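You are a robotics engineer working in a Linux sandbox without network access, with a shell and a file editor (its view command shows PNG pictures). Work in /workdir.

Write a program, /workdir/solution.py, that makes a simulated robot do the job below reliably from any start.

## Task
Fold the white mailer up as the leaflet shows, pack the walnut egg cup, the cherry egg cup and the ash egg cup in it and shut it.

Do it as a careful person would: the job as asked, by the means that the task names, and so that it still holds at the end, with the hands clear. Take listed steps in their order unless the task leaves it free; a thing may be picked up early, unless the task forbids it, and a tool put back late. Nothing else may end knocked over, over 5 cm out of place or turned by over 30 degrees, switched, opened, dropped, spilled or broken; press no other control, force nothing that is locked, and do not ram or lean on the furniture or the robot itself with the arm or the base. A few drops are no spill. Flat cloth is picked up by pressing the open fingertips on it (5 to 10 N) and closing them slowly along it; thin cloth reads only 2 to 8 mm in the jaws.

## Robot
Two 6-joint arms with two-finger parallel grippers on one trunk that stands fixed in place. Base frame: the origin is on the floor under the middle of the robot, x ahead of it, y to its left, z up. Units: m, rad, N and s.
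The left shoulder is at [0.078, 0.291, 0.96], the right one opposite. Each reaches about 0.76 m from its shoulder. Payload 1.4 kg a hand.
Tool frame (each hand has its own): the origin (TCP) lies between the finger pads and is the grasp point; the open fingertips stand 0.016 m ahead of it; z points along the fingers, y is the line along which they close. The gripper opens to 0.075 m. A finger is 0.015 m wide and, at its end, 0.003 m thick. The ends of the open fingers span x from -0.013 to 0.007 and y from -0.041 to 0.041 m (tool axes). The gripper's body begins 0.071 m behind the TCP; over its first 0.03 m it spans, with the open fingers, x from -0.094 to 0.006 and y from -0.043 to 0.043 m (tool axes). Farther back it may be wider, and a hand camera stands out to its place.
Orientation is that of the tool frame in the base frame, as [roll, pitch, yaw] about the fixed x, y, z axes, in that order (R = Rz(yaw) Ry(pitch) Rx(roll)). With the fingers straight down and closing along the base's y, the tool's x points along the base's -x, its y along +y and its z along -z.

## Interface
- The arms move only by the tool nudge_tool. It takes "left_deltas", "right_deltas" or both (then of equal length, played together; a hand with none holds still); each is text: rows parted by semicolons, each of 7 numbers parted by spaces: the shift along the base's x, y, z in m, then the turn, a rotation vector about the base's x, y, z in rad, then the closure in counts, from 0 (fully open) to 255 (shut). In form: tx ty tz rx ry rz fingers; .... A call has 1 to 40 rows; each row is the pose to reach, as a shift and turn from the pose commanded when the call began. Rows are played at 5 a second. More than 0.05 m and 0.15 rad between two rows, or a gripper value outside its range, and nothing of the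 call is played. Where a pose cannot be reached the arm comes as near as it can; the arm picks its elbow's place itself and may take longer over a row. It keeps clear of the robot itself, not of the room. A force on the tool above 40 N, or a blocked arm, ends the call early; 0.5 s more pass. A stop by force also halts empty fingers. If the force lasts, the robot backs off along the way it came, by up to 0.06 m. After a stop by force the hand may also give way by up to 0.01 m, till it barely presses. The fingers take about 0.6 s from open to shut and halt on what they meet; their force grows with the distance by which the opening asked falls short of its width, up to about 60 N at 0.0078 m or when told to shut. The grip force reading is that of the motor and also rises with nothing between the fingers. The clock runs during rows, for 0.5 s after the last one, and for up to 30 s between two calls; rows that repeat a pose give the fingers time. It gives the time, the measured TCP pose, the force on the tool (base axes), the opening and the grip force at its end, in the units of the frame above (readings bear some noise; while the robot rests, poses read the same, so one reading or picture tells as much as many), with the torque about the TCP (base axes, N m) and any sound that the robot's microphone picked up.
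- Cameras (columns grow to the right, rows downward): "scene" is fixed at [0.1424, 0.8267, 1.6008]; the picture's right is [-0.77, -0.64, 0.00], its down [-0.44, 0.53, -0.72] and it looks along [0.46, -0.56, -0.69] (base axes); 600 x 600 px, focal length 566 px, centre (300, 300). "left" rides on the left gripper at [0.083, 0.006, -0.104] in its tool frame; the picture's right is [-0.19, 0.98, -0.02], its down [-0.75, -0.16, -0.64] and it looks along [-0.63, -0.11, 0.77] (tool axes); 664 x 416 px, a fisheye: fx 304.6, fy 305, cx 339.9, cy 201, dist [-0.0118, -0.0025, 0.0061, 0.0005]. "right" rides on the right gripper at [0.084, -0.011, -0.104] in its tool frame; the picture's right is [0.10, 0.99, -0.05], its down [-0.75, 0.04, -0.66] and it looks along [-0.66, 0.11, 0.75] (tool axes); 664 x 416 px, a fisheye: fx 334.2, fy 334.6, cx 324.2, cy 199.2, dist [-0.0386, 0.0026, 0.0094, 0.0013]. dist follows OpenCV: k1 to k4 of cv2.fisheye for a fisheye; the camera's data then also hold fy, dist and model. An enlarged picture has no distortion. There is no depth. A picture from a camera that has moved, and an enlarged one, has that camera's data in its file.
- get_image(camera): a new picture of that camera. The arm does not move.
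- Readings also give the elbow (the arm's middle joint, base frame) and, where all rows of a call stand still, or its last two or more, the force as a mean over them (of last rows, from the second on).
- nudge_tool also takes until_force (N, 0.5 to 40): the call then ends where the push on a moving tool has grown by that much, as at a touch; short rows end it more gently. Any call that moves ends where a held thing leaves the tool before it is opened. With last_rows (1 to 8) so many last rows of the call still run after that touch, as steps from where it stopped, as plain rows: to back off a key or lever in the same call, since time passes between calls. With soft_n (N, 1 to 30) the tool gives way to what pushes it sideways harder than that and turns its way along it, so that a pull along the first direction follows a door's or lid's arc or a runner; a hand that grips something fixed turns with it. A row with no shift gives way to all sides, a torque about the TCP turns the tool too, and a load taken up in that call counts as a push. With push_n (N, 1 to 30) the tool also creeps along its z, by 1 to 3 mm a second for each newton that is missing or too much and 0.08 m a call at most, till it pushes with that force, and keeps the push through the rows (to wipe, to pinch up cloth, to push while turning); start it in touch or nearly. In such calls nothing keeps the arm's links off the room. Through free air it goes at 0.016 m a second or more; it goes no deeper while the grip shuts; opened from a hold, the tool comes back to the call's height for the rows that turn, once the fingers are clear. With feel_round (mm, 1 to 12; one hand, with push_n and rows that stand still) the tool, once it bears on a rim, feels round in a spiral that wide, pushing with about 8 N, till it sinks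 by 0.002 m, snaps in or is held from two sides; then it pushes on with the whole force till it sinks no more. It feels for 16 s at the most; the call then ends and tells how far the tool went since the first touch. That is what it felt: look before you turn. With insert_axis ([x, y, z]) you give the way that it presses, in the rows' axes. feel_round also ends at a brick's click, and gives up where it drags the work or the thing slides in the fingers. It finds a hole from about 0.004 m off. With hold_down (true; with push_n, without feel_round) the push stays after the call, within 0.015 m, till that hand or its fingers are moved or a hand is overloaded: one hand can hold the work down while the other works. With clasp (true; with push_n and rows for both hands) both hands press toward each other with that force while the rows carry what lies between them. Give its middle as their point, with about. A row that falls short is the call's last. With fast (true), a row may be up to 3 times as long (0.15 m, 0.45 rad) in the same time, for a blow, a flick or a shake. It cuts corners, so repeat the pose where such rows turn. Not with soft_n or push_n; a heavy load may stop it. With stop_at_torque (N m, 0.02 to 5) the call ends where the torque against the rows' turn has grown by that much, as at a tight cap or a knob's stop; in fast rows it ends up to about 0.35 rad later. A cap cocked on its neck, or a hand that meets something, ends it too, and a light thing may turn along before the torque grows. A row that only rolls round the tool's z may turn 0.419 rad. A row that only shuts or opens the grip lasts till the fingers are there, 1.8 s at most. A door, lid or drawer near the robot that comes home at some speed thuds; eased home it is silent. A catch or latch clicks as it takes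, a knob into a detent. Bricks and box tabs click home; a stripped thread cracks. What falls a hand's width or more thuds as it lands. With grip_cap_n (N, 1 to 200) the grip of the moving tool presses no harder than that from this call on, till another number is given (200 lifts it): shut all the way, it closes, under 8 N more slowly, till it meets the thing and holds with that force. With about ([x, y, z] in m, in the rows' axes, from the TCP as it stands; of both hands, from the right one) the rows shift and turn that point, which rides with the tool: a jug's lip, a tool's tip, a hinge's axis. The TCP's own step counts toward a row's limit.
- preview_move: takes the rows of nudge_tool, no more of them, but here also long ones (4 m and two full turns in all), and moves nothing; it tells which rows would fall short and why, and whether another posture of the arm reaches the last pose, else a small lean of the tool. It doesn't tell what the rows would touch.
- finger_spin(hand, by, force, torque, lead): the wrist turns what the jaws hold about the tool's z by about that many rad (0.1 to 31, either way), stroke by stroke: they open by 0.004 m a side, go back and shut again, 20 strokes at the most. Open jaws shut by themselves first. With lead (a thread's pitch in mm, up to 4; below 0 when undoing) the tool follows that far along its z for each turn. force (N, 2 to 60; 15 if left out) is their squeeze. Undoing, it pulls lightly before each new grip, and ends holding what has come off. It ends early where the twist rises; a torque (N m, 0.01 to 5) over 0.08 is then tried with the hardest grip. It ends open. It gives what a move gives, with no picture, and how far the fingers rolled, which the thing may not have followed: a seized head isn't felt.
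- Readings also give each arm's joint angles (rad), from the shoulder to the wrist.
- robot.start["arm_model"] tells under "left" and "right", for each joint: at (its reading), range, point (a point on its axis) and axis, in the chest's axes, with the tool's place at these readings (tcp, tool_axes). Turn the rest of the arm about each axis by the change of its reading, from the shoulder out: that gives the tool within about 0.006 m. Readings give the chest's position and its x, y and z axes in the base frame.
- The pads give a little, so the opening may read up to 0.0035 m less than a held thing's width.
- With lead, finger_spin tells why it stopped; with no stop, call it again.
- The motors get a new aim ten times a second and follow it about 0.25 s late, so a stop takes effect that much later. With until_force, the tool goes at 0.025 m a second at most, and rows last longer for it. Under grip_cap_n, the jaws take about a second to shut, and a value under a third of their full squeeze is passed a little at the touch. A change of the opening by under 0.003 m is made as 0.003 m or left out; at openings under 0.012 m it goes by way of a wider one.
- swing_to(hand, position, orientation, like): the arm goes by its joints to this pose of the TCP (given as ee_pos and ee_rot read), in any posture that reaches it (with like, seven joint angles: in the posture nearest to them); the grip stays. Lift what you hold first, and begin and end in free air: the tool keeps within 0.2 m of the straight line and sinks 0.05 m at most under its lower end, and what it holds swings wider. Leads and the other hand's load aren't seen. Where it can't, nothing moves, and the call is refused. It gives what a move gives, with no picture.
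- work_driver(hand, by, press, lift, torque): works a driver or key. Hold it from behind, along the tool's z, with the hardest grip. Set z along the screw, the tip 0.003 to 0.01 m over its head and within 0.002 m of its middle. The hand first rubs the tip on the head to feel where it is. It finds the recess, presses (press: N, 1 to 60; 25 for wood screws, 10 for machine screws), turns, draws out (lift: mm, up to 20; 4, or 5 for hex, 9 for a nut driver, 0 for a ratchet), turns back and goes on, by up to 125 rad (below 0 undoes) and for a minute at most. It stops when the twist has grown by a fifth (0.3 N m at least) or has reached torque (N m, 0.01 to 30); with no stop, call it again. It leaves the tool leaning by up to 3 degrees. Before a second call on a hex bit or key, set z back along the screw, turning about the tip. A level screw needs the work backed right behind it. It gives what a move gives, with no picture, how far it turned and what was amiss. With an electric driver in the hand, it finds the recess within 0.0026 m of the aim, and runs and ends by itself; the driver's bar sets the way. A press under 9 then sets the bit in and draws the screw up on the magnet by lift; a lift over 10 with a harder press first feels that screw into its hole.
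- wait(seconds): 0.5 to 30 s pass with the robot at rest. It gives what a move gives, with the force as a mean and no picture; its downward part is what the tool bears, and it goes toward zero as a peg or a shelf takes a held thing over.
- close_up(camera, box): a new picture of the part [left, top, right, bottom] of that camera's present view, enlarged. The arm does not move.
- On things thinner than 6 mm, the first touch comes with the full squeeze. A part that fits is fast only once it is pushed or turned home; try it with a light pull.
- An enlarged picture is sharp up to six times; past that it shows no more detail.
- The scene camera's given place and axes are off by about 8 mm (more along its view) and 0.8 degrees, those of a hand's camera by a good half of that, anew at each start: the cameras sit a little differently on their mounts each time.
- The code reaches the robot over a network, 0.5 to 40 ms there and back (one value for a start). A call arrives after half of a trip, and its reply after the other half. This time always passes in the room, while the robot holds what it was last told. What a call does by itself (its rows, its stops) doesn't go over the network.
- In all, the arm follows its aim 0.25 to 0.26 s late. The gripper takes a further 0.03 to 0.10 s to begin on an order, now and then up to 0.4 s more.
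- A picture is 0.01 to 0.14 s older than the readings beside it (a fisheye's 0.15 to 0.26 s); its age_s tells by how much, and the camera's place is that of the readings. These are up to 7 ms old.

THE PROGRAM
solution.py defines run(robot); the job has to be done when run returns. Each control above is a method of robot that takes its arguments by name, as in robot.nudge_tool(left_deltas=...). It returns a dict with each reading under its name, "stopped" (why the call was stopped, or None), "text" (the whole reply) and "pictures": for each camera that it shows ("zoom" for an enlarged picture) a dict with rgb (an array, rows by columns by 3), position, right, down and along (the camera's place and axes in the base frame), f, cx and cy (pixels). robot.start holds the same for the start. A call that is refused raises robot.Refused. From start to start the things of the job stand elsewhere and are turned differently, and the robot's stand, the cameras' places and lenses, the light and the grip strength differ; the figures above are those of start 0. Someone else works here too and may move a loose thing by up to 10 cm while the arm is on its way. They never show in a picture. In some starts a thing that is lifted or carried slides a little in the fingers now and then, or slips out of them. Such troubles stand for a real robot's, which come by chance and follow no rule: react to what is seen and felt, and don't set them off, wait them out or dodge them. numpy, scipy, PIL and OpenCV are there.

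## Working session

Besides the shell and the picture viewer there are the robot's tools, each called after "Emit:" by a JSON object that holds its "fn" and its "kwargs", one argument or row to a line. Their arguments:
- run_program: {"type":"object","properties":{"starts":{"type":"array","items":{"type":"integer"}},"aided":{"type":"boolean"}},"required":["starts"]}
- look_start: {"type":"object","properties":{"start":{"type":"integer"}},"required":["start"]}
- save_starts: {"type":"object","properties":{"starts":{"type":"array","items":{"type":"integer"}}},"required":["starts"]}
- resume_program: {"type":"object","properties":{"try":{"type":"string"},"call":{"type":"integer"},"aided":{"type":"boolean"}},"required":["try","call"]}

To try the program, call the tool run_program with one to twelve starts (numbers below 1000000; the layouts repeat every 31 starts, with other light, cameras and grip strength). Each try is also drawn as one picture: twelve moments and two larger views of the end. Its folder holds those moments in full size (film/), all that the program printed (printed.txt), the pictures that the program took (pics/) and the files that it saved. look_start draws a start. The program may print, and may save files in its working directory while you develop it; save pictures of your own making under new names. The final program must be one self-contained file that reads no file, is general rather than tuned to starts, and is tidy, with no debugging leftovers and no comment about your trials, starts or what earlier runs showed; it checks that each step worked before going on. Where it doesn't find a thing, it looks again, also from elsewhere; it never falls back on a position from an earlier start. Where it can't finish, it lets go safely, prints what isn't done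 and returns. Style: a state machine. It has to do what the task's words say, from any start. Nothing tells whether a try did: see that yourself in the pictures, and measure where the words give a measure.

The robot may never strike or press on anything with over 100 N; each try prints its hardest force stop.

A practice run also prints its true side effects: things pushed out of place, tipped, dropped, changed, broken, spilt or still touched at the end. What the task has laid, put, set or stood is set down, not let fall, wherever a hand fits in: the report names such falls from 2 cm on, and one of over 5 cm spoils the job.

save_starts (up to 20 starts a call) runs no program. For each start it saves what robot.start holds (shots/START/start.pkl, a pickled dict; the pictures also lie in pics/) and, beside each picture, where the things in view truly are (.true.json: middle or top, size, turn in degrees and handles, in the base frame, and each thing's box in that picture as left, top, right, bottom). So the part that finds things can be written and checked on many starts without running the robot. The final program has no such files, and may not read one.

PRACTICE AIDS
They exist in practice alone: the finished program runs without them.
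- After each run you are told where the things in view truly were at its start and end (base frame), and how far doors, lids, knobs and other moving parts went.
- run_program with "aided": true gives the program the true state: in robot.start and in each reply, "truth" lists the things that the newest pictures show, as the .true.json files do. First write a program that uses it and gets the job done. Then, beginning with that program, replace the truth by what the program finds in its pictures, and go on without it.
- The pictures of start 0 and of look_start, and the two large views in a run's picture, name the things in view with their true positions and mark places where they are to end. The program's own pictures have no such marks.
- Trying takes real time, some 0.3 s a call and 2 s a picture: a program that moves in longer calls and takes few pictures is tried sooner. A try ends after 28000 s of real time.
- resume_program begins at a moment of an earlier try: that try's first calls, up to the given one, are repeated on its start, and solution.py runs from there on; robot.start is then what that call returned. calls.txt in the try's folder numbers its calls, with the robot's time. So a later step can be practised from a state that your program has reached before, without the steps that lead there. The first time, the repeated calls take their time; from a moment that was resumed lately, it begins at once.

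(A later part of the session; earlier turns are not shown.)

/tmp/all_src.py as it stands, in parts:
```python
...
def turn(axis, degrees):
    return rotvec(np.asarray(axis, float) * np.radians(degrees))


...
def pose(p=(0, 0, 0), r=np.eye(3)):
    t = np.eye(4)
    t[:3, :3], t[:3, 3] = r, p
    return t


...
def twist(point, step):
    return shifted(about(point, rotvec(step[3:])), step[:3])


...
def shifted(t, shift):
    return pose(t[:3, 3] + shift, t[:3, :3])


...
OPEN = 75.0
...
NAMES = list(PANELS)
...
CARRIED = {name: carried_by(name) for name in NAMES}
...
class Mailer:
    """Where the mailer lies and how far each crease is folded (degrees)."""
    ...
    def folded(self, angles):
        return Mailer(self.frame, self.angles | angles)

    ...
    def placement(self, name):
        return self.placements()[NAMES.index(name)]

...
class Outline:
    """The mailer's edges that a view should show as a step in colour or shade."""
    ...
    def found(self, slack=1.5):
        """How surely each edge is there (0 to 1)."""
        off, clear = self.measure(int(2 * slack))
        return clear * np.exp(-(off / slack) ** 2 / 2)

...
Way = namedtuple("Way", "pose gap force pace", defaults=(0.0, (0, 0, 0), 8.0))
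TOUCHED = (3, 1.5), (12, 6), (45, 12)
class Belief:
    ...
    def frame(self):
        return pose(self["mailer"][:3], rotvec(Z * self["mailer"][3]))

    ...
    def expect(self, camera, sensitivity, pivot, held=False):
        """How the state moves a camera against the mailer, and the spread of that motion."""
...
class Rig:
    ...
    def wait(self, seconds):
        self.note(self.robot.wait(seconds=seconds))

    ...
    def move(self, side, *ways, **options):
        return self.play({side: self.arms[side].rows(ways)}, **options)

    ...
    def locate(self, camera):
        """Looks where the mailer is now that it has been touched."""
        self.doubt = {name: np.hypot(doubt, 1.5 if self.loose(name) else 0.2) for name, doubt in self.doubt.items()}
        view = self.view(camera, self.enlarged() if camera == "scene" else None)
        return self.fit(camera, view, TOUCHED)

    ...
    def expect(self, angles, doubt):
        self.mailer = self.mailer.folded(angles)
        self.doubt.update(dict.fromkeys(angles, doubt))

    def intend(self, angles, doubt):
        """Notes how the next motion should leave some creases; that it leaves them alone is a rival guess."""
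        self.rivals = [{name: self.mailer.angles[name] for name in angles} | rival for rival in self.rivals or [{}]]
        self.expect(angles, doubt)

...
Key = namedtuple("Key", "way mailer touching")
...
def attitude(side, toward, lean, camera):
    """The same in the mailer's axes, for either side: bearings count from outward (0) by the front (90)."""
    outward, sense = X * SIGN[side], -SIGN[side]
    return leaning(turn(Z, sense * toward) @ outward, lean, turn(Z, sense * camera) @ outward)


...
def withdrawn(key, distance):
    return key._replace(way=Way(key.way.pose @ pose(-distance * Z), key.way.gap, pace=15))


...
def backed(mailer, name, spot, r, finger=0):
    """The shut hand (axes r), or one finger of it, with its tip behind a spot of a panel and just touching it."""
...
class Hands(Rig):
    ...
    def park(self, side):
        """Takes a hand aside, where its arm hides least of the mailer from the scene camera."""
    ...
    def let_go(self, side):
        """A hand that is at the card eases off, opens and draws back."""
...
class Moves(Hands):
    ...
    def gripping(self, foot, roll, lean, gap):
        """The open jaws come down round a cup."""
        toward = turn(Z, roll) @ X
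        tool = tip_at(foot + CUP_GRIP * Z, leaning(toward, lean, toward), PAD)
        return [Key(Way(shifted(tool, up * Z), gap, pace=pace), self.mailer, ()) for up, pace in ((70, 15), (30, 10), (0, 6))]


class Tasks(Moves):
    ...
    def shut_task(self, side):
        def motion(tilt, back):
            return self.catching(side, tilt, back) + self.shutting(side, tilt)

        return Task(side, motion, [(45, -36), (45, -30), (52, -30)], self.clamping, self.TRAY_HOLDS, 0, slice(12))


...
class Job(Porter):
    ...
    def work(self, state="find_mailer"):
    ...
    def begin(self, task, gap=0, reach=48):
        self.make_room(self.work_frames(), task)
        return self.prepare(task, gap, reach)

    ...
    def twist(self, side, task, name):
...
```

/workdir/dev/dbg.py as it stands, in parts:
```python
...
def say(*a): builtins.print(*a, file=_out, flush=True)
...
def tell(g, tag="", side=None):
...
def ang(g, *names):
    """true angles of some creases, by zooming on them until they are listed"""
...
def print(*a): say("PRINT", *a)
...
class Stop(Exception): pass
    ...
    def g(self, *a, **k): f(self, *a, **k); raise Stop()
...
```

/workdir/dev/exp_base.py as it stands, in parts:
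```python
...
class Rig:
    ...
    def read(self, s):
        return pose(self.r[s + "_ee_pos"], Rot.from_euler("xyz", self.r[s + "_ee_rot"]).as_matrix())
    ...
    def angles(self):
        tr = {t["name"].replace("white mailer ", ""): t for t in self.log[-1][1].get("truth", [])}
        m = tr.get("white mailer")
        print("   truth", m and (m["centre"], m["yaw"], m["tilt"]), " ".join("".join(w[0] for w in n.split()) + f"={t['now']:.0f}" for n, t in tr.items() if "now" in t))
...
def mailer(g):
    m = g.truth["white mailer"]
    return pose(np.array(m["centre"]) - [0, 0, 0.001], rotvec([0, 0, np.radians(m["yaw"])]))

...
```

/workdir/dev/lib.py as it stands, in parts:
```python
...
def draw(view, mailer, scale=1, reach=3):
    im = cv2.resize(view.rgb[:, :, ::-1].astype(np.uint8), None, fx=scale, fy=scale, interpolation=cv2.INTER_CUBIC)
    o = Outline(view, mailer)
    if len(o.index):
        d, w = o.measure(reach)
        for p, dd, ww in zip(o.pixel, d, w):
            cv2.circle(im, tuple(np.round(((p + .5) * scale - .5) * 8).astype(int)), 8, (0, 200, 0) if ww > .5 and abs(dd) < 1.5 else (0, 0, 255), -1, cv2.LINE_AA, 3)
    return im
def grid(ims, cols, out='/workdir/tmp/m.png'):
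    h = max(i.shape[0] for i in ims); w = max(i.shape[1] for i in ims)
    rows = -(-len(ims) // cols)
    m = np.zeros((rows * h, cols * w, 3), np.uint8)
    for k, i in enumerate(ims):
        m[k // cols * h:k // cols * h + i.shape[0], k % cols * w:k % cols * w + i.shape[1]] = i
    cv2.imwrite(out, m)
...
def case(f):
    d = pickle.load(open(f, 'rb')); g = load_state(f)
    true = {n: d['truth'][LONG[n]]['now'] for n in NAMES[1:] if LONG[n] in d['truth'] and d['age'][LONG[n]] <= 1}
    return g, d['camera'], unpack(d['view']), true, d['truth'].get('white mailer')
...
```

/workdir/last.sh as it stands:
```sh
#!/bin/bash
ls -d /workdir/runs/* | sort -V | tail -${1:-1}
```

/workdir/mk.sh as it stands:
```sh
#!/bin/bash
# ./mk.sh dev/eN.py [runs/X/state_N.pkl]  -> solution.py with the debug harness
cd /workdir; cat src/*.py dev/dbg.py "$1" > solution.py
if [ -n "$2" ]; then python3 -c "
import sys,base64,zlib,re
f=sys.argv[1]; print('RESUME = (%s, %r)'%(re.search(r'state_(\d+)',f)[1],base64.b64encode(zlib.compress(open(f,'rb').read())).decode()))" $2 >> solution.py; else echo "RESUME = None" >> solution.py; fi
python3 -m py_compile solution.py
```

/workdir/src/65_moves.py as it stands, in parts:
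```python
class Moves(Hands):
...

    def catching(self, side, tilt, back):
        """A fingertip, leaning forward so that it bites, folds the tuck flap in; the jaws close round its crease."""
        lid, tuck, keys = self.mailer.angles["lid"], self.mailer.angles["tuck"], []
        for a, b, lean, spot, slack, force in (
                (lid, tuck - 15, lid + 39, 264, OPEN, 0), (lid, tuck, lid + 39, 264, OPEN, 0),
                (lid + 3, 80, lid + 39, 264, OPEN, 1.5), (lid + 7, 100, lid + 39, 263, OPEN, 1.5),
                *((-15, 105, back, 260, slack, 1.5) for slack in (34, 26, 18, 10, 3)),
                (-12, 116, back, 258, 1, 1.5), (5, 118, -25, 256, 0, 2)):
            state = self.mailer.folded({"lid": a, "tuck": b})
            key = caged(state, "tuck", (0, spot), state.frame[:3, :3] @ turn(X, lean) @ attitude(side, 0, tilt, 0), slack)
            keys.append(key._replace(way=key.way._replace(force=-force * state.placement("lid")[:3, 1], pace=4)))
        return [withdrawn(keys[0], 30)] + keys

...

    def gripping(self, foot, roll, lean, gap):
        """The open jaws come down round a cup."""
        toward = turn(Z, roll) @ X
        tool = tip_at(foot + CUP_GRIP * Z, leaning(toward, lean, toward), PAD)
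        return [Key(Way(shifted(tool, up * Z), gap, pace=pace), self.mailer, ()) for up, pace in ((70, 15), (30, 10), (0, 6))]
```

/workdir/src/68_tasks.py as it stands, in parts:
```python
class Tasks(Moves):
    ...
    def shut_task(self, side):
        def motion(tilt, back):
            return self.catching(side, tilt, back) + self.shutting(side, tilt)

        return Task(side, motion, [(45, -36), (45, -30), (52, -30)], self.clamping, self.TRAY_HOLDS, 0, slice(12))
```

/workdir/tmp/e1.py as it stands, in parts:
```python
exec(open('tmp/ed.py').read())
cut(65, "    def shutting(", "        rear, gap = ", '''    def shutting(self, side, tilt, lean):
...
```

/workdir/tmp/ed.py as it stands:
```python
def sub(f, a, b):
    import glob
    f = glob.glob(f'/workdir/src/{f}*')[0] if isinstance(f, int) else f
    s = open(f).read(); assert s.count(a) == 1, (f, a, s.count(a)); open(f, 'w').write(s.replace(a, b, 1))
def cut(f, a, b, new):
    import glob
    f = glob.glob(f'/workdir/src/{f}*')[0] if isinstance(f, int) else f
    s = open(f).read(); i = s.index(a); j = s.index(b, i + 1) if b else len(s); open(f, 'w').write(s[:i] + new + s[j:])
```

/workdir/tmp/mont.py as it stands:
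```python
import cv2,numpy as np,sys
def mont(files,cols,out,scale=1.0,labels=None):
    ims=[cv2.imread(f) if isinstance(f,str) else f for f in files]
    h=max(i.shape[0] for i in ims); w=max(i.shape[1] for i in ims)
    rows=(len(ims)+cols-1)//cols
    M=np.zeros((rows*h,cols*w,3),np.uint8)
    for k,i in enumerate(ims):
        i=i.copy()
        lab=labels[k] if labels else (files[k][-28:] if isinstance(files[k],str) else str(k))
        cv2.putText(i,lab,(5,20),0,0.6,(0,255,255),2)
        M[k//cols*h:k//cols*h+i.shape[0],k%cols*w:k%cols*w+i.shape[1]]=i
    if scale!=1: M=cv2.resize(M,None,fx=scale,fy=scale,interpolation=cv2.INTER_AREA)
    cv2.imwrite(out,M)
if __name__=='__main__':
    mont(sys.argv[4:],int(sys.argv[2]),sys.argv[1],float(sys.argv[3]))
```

```bash
cd /workdir; cut -c1-170 $(./last.sh)/out.txt | tail -n +6 | head -50
```

```text
[372] look l 0.78x284 1.6s box=[477  38 731],-62,0 est=[475.   39.8 731.2],-62.5  lw=94/92
{'right': (('front', {'front': 94}, (45, -95), 125, -1, 7), 36, 48), 'left': ((45, -30), 75.0, 30)}
[373] k4 -20,100 lid=-17 tuck=101 l tip=[ -0.1  97.8 181.2] aim=[ -0.   99.  180.4] F=[1. 1. 2.] o=75 box=[477  38 731],-62,0  lid=-17 tuck=101
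[374] k5 -15,105 lid=-17 tuck=108 l tip=[ -0.1  82.4 150.6] aim=[ -0.   84.6 150.7] F=[-1. -2.  1.] o=72 box=[477  38 731],-62,0  tuck=108
[375] k9 -15,105 lid=-24 tuck=68 l tip=[ -2.3  72.  149.3] aim=[  0.   71.2 158.4] F=[0. 4. 0.] o=50 box=[477  38 731],-62,0  lid=-24 tuck=68
=== MARK end call 375
```

```bash
cd /workdir && cat > tmp/q.py <<'E'
exec(open('tmp/ed.py').read())
cut(65,"    def catching(self","    def gripping(",'''    def astride(self, side, tilt, name, table):
        """The jaws astride the tuck flap's crease, one fingertip on a spot of the lid or the flap. Each row has the lid's
        and the flap's angle, the hand's lean, that spot, the gap, and the force toward the lid's hinge and downward."""
        keys = []
        for lid, tuck, lean, spot, gap, inward, down in table:
            state, r = self.mailer.folded({"lid": lid, "tuck": tuck}), turn(X, lean) @ attitude(side, 0, tilt, 0)
            finger = np.sign(r[1, 1]) * (1 if name == "lid" else -1)
            tool = backed(state, name, (0, spot), state.frame[:3, :3] @ r, finger) @ pose(-finger * gap / 2 * Y)
            keys.append(Key(Way(tool, gap, -inward * state.placement("lid")[:3, 1] - down * Z, 4), state, NAMES))
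        return keys

    def catching(self, side, tilt, back):
        """A fingertip, leaning forward so that it bites, folds the tuck flap in; the other one swings behind the lid."""
        lid, tuck = self.mailer.angles["lid"], self.mailer.angles["tuck"]
        keys = self.astride(side, tilt, "tuck", [
            (lid, tuck - 15, lid + 39, 264, 47, 0, 0), (lid, tuck, lid + 39, 264, 47, 0, 0),
            (lid + 3, 80, lid + 39, 264, 47, 1.5, 0), (lid + 7, 100, lid + 39, 263, 47, 1.5, 0),
            (-20, 101, back, 261, 47, 1.3, 0), (-16, 108, back, 258, 40, 1.3, 0), (-8, 116, -30, 257, 36, 1.5, 0),
            (5, 118, -25, 256, 36, 2, 0)])
        return [withdrawn(keys[0], 30)] + keys

    def shutting(self, side, tilt):
        """The jaws lead the caught flap in behind the front wall and open; the rear finger pushes the lid home."""
        return self.astride(side, tilt, "lid", [
            (22, 118, -8, 197, 36, 2, 0), (38, 118, 8, 197, 36, 2, 0), (50, 118, 20, 197, 36, 1, 0),
            (64, 118, 34, 197, 36, 0, 0), (77, 118, 47, 197, 36, 0, 0), (77, 110, 35, 197, 39, 0, 0.5),
            (77, 100, 22, 197, 43, 0, 1), (77, 100, 12, 197, 48, 0, 1), (79, 100, 12, 197, 61, 0, 1),
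            (90, 90, 12, 197, 61, 0, 1), (90, 90, 12, 197, 61, 0, 6)])

''')
sub(68,"self.TRAY_HOLDS, 0, slice(12))","self.TRAY_HOLDS, 0, slice(9))")
E
python3 tmp/q.py
cat > dev/t.py <<'E'
def experiment(g):
    global G; G = g
    keys = g.begin(g.shut_task("left"), OPEN, 30); say(g.holding); last = 0
    for i in (4, 5, 6, 7, 8, 9, 11, 13, 15, 17, 19):
        k = keys[i]
        if i == 9: g.park("right"); tell(g, "parked " + ang(g, "lid", "tuck"), "left")
        g.move("left", *(k.way for k in keys[last:i + 1]), grip_cap_n=8); last = i + 1; tell(g, f"k{i} {k.mailer.angles['lid']:.0f},{k.mailer.angles['tuck']:.0f} " + ang(g, "lid", "tuck"), "left")
        if i in (8, 11):
            g.intend({n: k.mailer.angles[n] for n in ("lid", "tuck")}, 7); g.locate("left")
        if i < 12 and g.robot.truth["tuck flap"]["now"] < 90: return
    g.wait(15); g.let_go("left"); g.work("check_lid")
E
./mk.sh dev/t.py runs/062_start12/state_358.pkl && echo ok
```

```text
ok
```

Emit:
{"fn": "resume_program", "kwargs": {
  "try": "062_start12",
  "call": 358,
  "aided": true
}}

```text
start 12: the program ran to its end; ended at 1348 s after 31 calls; force stops 0; side effects: none; picture: runs/069_start12/film.png
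truly, at the start (base frame, m): white mailer middle [0.441, 0.21, 0.731], turned -93.0 degrees; walnut egg cup middle [0.607, 0.022, 0.75], turned 84.0 degrees; white mailer inside top [0.445, 0.21, 0.732], turned -93.0 degrees; cherry egg cup middle [0.579, -0.083, 0.75], turned 55.0 degrees; ash egg cup middle [0.526, -0.112, 0.75], turned 124.0 degrees; white mailer front wall middle [0.356, 0.215, 0.731], turned to 0.0 degrees (shut 90.0, open 0.0); white mailer left front ear middle [0.363, 0.329, 0.731], turned to -0.0 degrees (shut 90.0, open 0.0); white mailer right front ear middle [0.351, 0.101, 0.731], turned to -0.0 degrees (shut 90.0, open 0.0); white mailer left outer wall middle [0.447, 0.328, 0.731], turned to 0.0 degrees (shut 90.0, open 0.0); white mailer right outer wall middle [0.434, 0.092, 0.731], turned to 0.0 degrees (shut 90.0, open 0.0); white mailer left wall top middle [0.449, 0.357, 0.731], turned to 0.0 degrees (shut 90.0, open 0.0); white mailer right wall top middle [0.433, 0.063, 0.731], turned to 0.0 degrees (shut 90.0, open 0.0); white mailer back wall middle [0.526, 0.205, 0.731], turned to -0.0 degrees (shut 90.0, open 0.0); white mailer left inner wall middle [0.45, 0.386, 0.731], turned to 0.0 degrees (shut 90.0, open 0.0); white mailer right inner wall middle [0.431, 0.034, 0.731], turned to 0.0 degrees (shut 90.0, open 0.0); white mailer left back ear middle [0.531, 0.319, 0.731], turned to 0.0 degrees (shut 90.0, open 0.0)
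truly, at the end (base frame, m): 
truly, parts that move: white mailer front wall turns from 90 (shut) to 0 (open) degrees: 0 at the start, 0 to 91.4 on the way, 89.1 at the end; white mailer left front ear turns from 90 (shut) to 0 (open) degrees: -0 at the start, -0 to 89.5 on the way, 89.5 at the end; white mailer right front ear turns from 90 (shut) to 0 (open) degrees: -0 at the start, -0 to 89.5 on the way, 89.5 at the end; white mailer left outer wall turns from 90 (shut) to 0 (open) degrees: 0 at the start, 0 to 89.5 on the way, 89.5 at the end; white mailer right outer wall turns from 90 (shut) to 0 (open) degrees: 0 at the start, 0 to 89.5 on the way, 89.5 at the end; white mailer left wall top turns from 90 (shut) to 0 (open) degrees: 0 at the start, 0 to 87.6 on the way, 87.6 at the end; white mailer right wall top turns from 90 (shut) to 0 (open) degrees: 0 at the start, 0 to 86.8 on the way, 86.8 at the end; white mailer back wall turns from 90 (shut) to 0 (open) degrees: -0 at the start, -0 to 91.4 on the way, 91.3 at the end
```

```bash
cd /workdir; cut -c1-170 $(./last.sh)/out.txt | tail -n +6 | head -50
```

```text
[369] look l 0.73x376 1.6s box=[477  36 731],-63,0 est=[474.3  37.6 731.2],-62.9  lw=94/92
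{'right': (('front', {'front': 94}, (45, -95), 125, -1, 7), 36, 48), 'left': ((45, -30), 75.0, 30)}
[370] k4 -21,100 lid=-17 tuck=100 l tip=[  0.3  85.7 179.5] aim=[ -0.   86.7 177.3] F=[0. 1. 2.] o=47 box=[478  37 731],-63,0  lid=-17 tuck=100
[371] k5 -20,101 lid=-17 tuck=102 l tip=[ -0.1  82.  161.5] aim=[ -0.   83.7 159.5] F=[0. 1. 2.] o=47 box=[478  37 731],-63,0  tuck=102
[372] k6 -16,108 lid=-18 tuck=111 l tip=[ -0.7  73.4 157.3] aim=[  0.   74.9 156.8] F=[3. 6. 1.] o=41 box=[478  37 731],-63,0  tuck=111
[373] k7 -8,116 lid=-13 tuck=115 l tip=[ -0.6  63.3 155.7] aim=[  0.   59.2 151.6] F=[-1.  2.  1.] o=36 box=[478  37 731],-63,0  back=91 lid=-13 tuck=115
[374] k8 5,118 lid=-0 tuck=121 l tip=[ -0.4  42.2 148.4] aim=[ -0.  38. 146.] F=[-1. -1.  2.] o=36 box=[478  37 731],-63,0  lid=-0 tuck=121
[375] look l FAILED 4.3s box=[478  37 731],-63,0 est=[474.3  37.6 731.2],-62.9  lid=-0/5~7 tuck=121/118~7
[377] parked lid=0 tuck=121 l tip=[ -0.6  43.3 148.3] aim=[ -0.1  38.8 146.1] F=[-0.  0.  2.] o=36 box=[478  37 731],-62,0 
[378] k9 22,118 lid=19 tuck=123 l tip=[ -0.5  15.1 136.7] aim=[ -0.   11.6 136.5] F=[1. 1. 3.] o=36 box=[478  37 731],-62,0  lid=19 tuck=123
[379] k11 50,118 lid=44 tuck=124 l tip=[  0.4 -16.3 109.5] aim=[ -0.  -21.5 104.9] F=[ 1. -1.  1.] o=36 box=[478  37 731],-62,0  lid=44
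[380] look l FAILED 4.4s box=[478  37 731],-62,0 est=[474.3  37.6 731.2],-62.9  lid=44/50~7 tuck=124/118~7
[381] k13 77,118 lid=71 tuck=123 l tip=[  2.5 -33.3  69.4] aim=[ -0.  -35.8  63. ] F=[-2.  0.  3.] o=36 box=[481  35 731],-63,0  lid=71
[382] k15 77,100 lid=74 tuck=102 l tip=[  2.1 -40.5  73.3] aim=[ -0.  -43.1  69.4] F=[-0.  0. -0.] o=43 box=[479  35 731],-63,0  lid=74 tuck=102
[383] k17 79,100 lid=75 tuck=101 l tip=[  0.8 -48.8  72.5] aim=[ -0.  -53.7  68.7] F=[1. 1. 1.] o=61 box=[479  35 731],-63,0 
[384] k19 90,90 lid=91 tuck=89 l tip=[ -2.8 -55.   49.8] aim=[ -0.  -56.2  52.8] F=[2. 1. 4.] o=61 box=[478  35 731],-63,0  lid=91 tuck=89
=== MARK check_lid t=1334 real=178 call 386
[388] look l 0.87x616 0.1s box=[480  36 731],-63,0 est=[475.9  40.1 731.2],-62.1  lid=91/95 tuck=89/90 lw=94/90 rw=90/90
=== MARK leave t=0 real=183 call 388
PRINT The mailer is folded, packed and shut.
=== MARK end call 389
```

```bash
cd /workdir && python3 tmp/mont.py tmp/m.png 2 1 runs/069_start12/v375l.jpg runs/069_start12/v380l.jpg runs/065_start12/v374l.jpg runs/069_start12/v388l.jpg && sed -n '/^class Outline/,$p' src/40_view.py
```

```text
class Outline:
    """The mailer's edges that a view should show as a step in colour or shade."""

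    def __init__(self, view, mailer, chosen=None):
        placed, eye = mailer.placements(), view.camera[:3, 3]
        index = np.flatnonzero(np.ones(len(EDGE_PANEL)) if chosen is None else chosen[EDGE_PANEL])
        panel = EDGE_PANEL[index]
        turns = placed[panel, :3, :3]
        point = place(placed, panel, EDGE_POINT[index])
        out, normal = np.einsum("nij,nj->ni", turns, EDGE_OUT[index]), turns[:, :, 2]
        along = np.cross(normal, out)
        sight, far = unit(point - eye), np.linalg.norm(point - eye, axis=1)
        facing = -(sight * normal).sum(1)
        aside = unit(np.cross(sight, along))
        aside *= np.sign((aside * out).sum(1))[:, None]
        within = cast(placed, eye, unit(point - 1.2 * aside - eye)).min(0)
        beyond = cast(placed, eye, unit(point + 2 * aside - eye))
        face, next_face = normal * np.sign(facing)[:, None], placed[beyond.argmin(0), :3, 2]
        next_face *= -np.sign((sight * next_face).sum(1))[:, None]
        free, shaded = np.isinf(beyond.min(0)), (face * next_face).sum(1) < 0.8
        overlap = EDGE_CUT[index] & (shaded | ((sight * out).sum(1) < -0.25)) & (beyond.min(0) > far - 3)
        ridge = ~EDGE_CUT[index] & shaded & ((next_face * out).sum(1) > 0)
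        keep = (np.abs(facing) > 0.12) & (np.abs(within - far) < 2 + 1.3 / np.maximum(np.abs(facing), 0.12))
        keep &= free | overlap | ridge
        keep[keep] = view.shows(point[keep])
        self.index, self.panel, self.free, self.aside = index[keep], panel[keep], free[keep], aside[keep]
        self.facing = np.abs(facing[keep])
        rim = np.where(EDGE_CUT[index, None], face, np.where(free[:, None], aside, face + out))
        self.point = (point + rim * CARD / 2)[keep]
        self.pixel = view.project(self.point)
        self.slope = np.stack([view.project(self.point + 0.1 * a) - self.pixel for a in np.eye(3)], -1) * 10
        run = unit(np.einsum("nij,nj->ni", self.slope, along[keep]))
        across = run[:, ::-1] * (1, -1)
        self.across = across * np.sign((across * np.einsum("nij,nj->ni", self.slope, aside[keep])).sum(1))[:, None]
        self.view = view

    def drops(self, reach):
        """How steeply the picture changes across each edge, from -reach to reach pixels off it."""
        offsets = np.arange(-reach - 4, reach + 2)
        line = self.view.sample(self.view.soft, self.pixel[:, None] + offsets[:, None] * self.across[:, None])
        drop = (line[:, 3:-2] - line[:, 5:]) / (ndimage.maximum_filter1d(line, 9, axis=1)[:, 4:-1] + 25)
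        darker, browner = drop @ [0, 0.3, 0.7], drop @ [-1, 0, 1]
        return np.maximum(darker, -0.6 * darker) + self.free[:, None] * np.clip(1.5 * browner, -0.05, 1)

    def measure(self, reach):
        """For each edge, the distance to the likeliest step in the picture, and that step's clearness (0 to 1)."""
        drop = self.drops(reach + 1)
        offsets = np.arange(-reach, reach + 1)
        peak = (drop[:, 1:-1] >= drop[:, :-2]) & (drop[:, 1:-1] >= drop[:, 2:])
        best = np.argmax(np.minimum(drop[:, 1:-1], 0.25) * peak * np.exp(-(offsets / reach) ** 2), 1)
        a, b, c = (drop[np.arange(len(best)), best + k] for k in range(3))
        fine = np.clip((a - c) / np.minimum(2 * (a - 2 * b + c), -1e-6), -0.5, 0.5)
        return offsets[best] + fine, np.clip((b - 0.03) / 0.06, 0, 1) * peak[np.arange(len(best)), best]

    def found(self, slack=1.5):
        """How surely each edge is there (0 to 1)."""
        off, clear = self.measure(int(2 * slack))
        return clear * np.exp(-(off / slack) ** 2 / 2)

    def evidence(self, slack=1.5):
        return float((self.found(slack) - np.where(self.free, 0.45, 0.3)).sum())


class Fit:
    """Fits a camera's correction (a twist about pivot) and the crease angles to the edges in one view."""

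    def __init__(self, view, mailer, pivot, spread, doubt):
        self.view, self.mailer, self.pivot, self.spread = view, mailer, pivot, spread
        self.first_camera = view.camera
        self.first_angles = np.array(list(mailer.angles.values()))
        self.doubt = doubt
        self.step = np.zeros(6)
        self.cover = np.diag(np.r_[np.zeros(6), np.radians(list(doubt.values())) ** 2])
        self.cover[:6, :6] = spread
        self.prior = np.linalg.inv(self.cover)

    def set_step(self, step):
        self.step = step
        self.view.camera = twist(self.pivot, step) @ self.first_camera

    def jacobian(self, edges):
        """How far the correction and each crease move the edges across the picture."""
        pull = np.einsum("ni,nij->nj", edges.across, edges.slope)
        columns = [-pull, -np.cross(edges.point - self.pivot, pull)]
        for name, placed in zip(NAMES[1:], self.mailer.placements()[1:]):
            arm = np.cross(edges.point - apply(placed, PANELS[name].at), pull)
            columns.append(arm @ placed[:3, :3] @ PANELS[name].axis * CARRIED[name][edges.panel])
        return np.column_stack(columns)

    def refine(self, reaches, chosen=None):
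        for reach in reaches:
            edges = Outline(self.view, self.mailer, chosen)
            off, clear = edges.measure(reach)
            jacobian = self.jacobian(edges)
            state = np.r_[self.step, np.radians(list(self.mailer.angles.values()) - self.first_angles)]
            change = np.zeros(len(state))
            for k in range(5):
                scale = max(0.9, reach / (1.5 + k))
                weight = clear / (1 + ((off - jacobian @ change) / scale) ** 2) ** 2 / (2 * scale ** 2)
                self.cover = np.linalg.inv(jacobian.T @ (jacobian * weight[:, None]) + self.prior)
                change = self.cover @ (jacobian.T @ (weight * off) - self.prior @ state)
            state += change
            self.set_step(state[:6])
            self.mailer = self.mailer.folded(dict(zip(NAMES[1:], self.first_angles + np.degrees(state[6:]))))

    def guesses(self, chosen):
        """Camera corrections, drawn from the prior, under which the card's outline encloses something pale."""
        edges = Outline(self.view, self.mailer, chosen)
        pick = np.flatnonzero(edges.free)[::max(1, edges.free.sum() // 70)]
        if len(pick) < 10:
            return []
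        probes = np.vstack([edges.point[pick] + s * edges.aside[pick] for s in (-9, 9)]) - self.pivot
        smooth = cv2.GaussianBlur(np.log(self.view.rgb + 40) @ np.float32([-1, 0, 1.5]), (0, 0), 3)
        random, root = np.random.default_rng(0), np.linalg.cholesky(self.spread)

        def best(draws, count):
            steps = draws @ root.T
            points = (probes - steps[:, None, :3]) @ Rotation.from_rotvec(steps[:, 3:]).as_matrix() + self.pivot
            pale = self.view.sample(smooth, self.view.project(points))
            score = np.clip(pale[:, :len(pick)] - pale[:, len(pick):], -0.3, 0.3).mean(1)
            return draws[np.argsort(0.002 * (draws ** 2).sum(1) - score)[:count]]

        draws = best(random.normal(size=(3000, 6)), 40)
        for width, count in ((0.4, 30), (0.2, 20), (0.1, 4)):
            draws = best(np.repeat(draws, 30, 0) + width * random.normal(size=(30 * len(draws), 6)), count)
        return list(draws @ root.T)

    def find_camera(self, chosen):
        mailer, results = self.mailer, []

        def attempt(step):
            self.mailer = mailer
            self.set_step(step)
            self.refine((18, 12, 7, 4, 3), chosen)
            edges = Outline(self.view, self.mailer, chosen)
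            results.append((edges.evidence() - self.step @ self.prior[:6, :6] @ self.step / 2, self.step, self.mailer))
            return edges.evidence() > max(35, 0.4 * len(edges.index))

        if not attempt(np.zeros(6)):
            self.mailer = mailer
            self.set_step(np.zeros(6))
            any(attempt(step) for step in self.guesses(chosen))
        _, step, self.mailer = max(results, key=lambda result: result[0])
        self.set_step(step)

    def scan(self, name, chosen, width):
        """The likeliest angle of one crease within width of the expected one, and how much better it fits."""
        middle, doubt = self.first_angles[NAMES.index(name) - 1], self.doubt[name]

        def score(angle):
            found = Outline(self.view, self.mailer.folded({name: angle}), chosen).found(2)
            return (found - 0.25).sum() - 2.5 * np.log1p(((angle - middle) / doubt) ** 2 / 2)

        angles = np.arange(max(middle - width, -70 if name.endswith(("lid", "ear")) else -10), min(middle + width, 140),
                           1.0 if name in ("back", "lid") else 2.0)
        best, angle = max((score(a), a) for a in [middle, *angles])
        return angle, best - score(self.mailer.angles[name])

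    def repair(self):
        """Looks farther for panels whose edges are missing."""
        before = self.judge(), self.mailer, self.step, self.cover
        for number, name in enumerate(NAMES[1:], 6):
            chosen = CARRIED[name] & ~(CARRIED["lid"] & (name == "back"))
            edges = Outline(self.view, self.mailer, chosen)
            missing = (edges.found() < 0.5).sum()
            if missing > 4 + 0.15 * len(edges.index) and not name.endswith("top") and self.doubt[name] > LOCKED:
                angle, gain = self.scan(name, chosen, 32)
                if gain > 3:
                    surprise = np.radians(angle - self.first_angles[number - 6])
                    self.prior[number, number] = 1 / (1 / self.prior[number, number] + surprise ** 2)
                    self.mailer = self.mailer.folded({name: angle})
        self.refine((5, 3, 3))
        if self.judge() < before[0]:
            _, self.mailer, step, self.cover = before
            self.set_step(step)

    def retract(self):
        """An open or surprising angle stands only if the cut edges beyond its crease are found."""
        for number, name in enumerate(NAMES[1:], 6):
            first, doubt = self.first_angles[number - 6], self.doubt[name]
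            if doubt > 6 or abs(self.mailer.angles[name] - first) > 9:
                edges = Outline(self.view, self.mailer, CARRIED[name])
                found = edges.found()[EDGE_CUT[edges.index]]
                if found.sum() < 3 + 0.4 * len(found):
                    self.mailer = self.mailer.folded({name: first})
                    self.cover[number, number] = np.radians(doubt) ** 2

    def judge(self):
        edges = Outline(self.view, self.mailer)
        self.found, self.evidence = edges.found(), edges.evidence()
        return self.evidence

    def solve(self):
        open_creases = [name for name in NAMES[1:] if self.doubt[name] > 6]

        def settled():
            return ~np.any([np.zeros(len(NAMES), bool)] + [CARRIED[name] for name in open_creases], 0)

        self.find_camera(settled())
        while open_creases:
            name = open_creases.pop(0)
            self.mailer = self.mailer.folded({name: self.scan(name, settled() | CARRIED[name], 2.5 * self.doubt[name])[0]})
            self.refine((5, 3), settled())
        self.repair()
        self.retract()
        return self.judge() > max(20, 0.26 * len(self.found))
```

View /workdir/tmp/m.png

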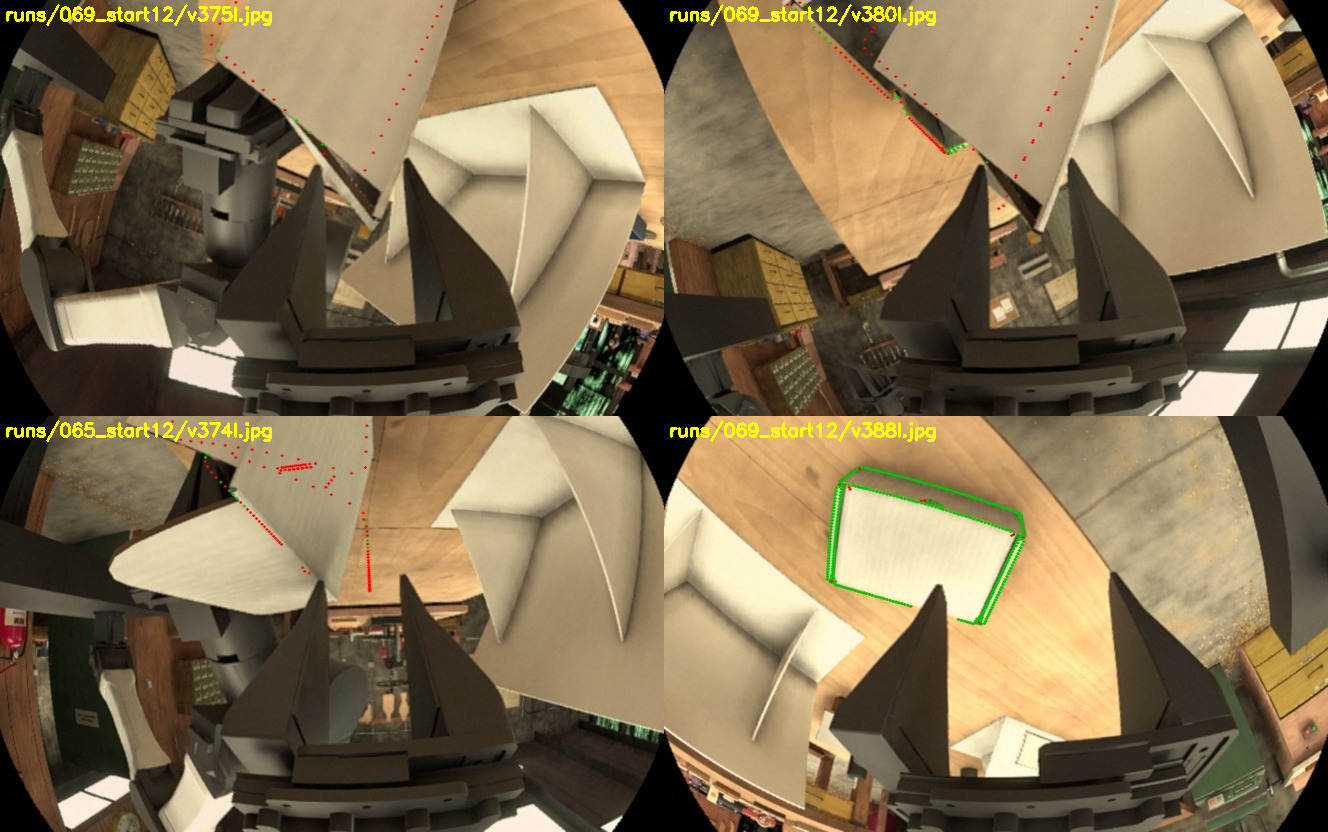

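```bash
cd /workdir && cat > tmp/q4.py <<'E'
exec(open('dev/lib.py').read())
ims=[]
for f in ['069_start12/v375l','069_start12/v380l','065_start12/v374l','066_start12/v382l','064_start12/v379l']:
    g,cam,v,true,_=case('runs/'+f+'.pkl'); g.rivals=[]
    L=g.mailer.angles['lid']; sc=[]
    for a in np.arange(L-14,L+8,1.):
        o=Outline(v,g.mailer.folded({'lid':a,'tuck':121}),CARRIED['lid']); sc.append((o.found(4).mean().round(2),a,len(o.index)))
    print(f,max(sc),[s[0] for s in sc][::3])
    g.expect({'lid':max(sc)[1],'tuck':121},4)
    fit=g.fit(cam,v,TOUCHED[:1]); print('   ',fit and (fit.found.mean().round(2),len(fit.found),round(fit.evidence)),{n:(round(g.mailer.angles[n]),round(true.get(n,-99))) for n in ('lid','tuck')})
    ims.append(draw(v,g.mailer))
grid(ims[:2]+ims[3:],2)
E
OMP_NUM_THREADS=1 python3 tmp/q4.py | sed 's/np.float64//g'
```

```text
069_start12/v375l ((0.63), (2.0), 39) [(0.24), (0.23), (0.23), (0.26), (0.49), (0.26), (0.38), (0.4)]
    None {'lid': (2, 0), 'tuck': (121, 121)}
069_start12/v380l ((0.64), (46.0), 36) [(0.22), (0.26), (0.31), (0.4), (0.25), (0.22), (0.25), (0.3)]
    ((0.71), 116, 35) {'lid': (47, 44), 'tuck': (121, 124)}
065_start12/v374l ((0.21), (9.0), 76) [(0.12), (0.09), (0.16), (0.1), (0.1), (0.19), (0.15), (0.13)]
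    None {'lid': (9, 15), 'tuck': (121, 64)}
066_start12/v382l ((0.28), (-9.0), 79) [(0.28), (0.13), (0.16), (0.14), (0.21), (0.18), (0.11), (0.11)]
    None {'lid': (-9, -27), 'tuck': (121, 91)}
064_start12/v379l ((0.28), (48.0), 52) [(0.17), (0.26), (0.15), (0.1), (0.28), (0.21), (0.16), (0.17)]
    None {'lid': (48, 28), 'tuck': (121, 52)}
```

```bash
cd /workdir && cat > tmp/q4.py <<'E'
exec(open('dev/lib.py').read())
import time
rs=np.random.default_rng(0)
for f in ['069_start12/v375l','069_start12/v380l','065_start12/v374l','066_start12/v382l','064_start12/v379l']:
    g,cam,v,true,_=case('runs/'+f+'.pkl'); g.rivals=[]; m=g.mailer; c0=v.camera; out=[]; t0=time.time()
    for k in range(6):
        v.camera=twist(g.arms['left'].tool()[:3,3],rs.normal(size=6)*[2.5,2.5,2.5,.012,.012,.012]*(k>0))@c0
        along=m.placement('lid')[:3,1]
        states=[Mailer(shifted(m.frame,up*along),m.angles|{'lid':m.angles['lid']+more}) for more in range(-12,4) for up in range(-6,7,2)]
        a=max(Outline(v,s,CARRIED['lid']).found(4).mean() for s in states)
        b=max(Outline(v,s,CARRIED['left wing']).found(4).mean() for s in states)
        out.append(f"{a:.2f}/{b:.2f}")
    print(f,*out,round((time.time()-t0)/12,2))
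E
OMP_NUM_THREADS=1 python3 tmp/q4.py | sed 's/np.float64//g'
```

```text
069_start12/v375l 0.81/0.84 0.74/0.73 0.63/0.62 0.76/0.76 0.79/0.84 0.75/0.75 0.13
069_start12/v380l 0.75/0.75 0.72/0.75 0.72/0.71 0.67/0.67 0.68/0.67 0.78/0.78 0.13
065_start12/v374l 0.29/0.33 0.29/0.31 0.32/0.40 0.29/0.36 0.32/0.35 0.30/0.38 0.15
066_start12/v382l 0.26/0.31 0.24/0.24 0.28/0.27 0.35/0.35 0.24/0.29 0.29/0.29 0.14
064_start12/v379l 0.32/0.24 0.35/0.27 0.37/0.31 0.27/0.27 0.27/0.28 0.32/0.27 0.14
```

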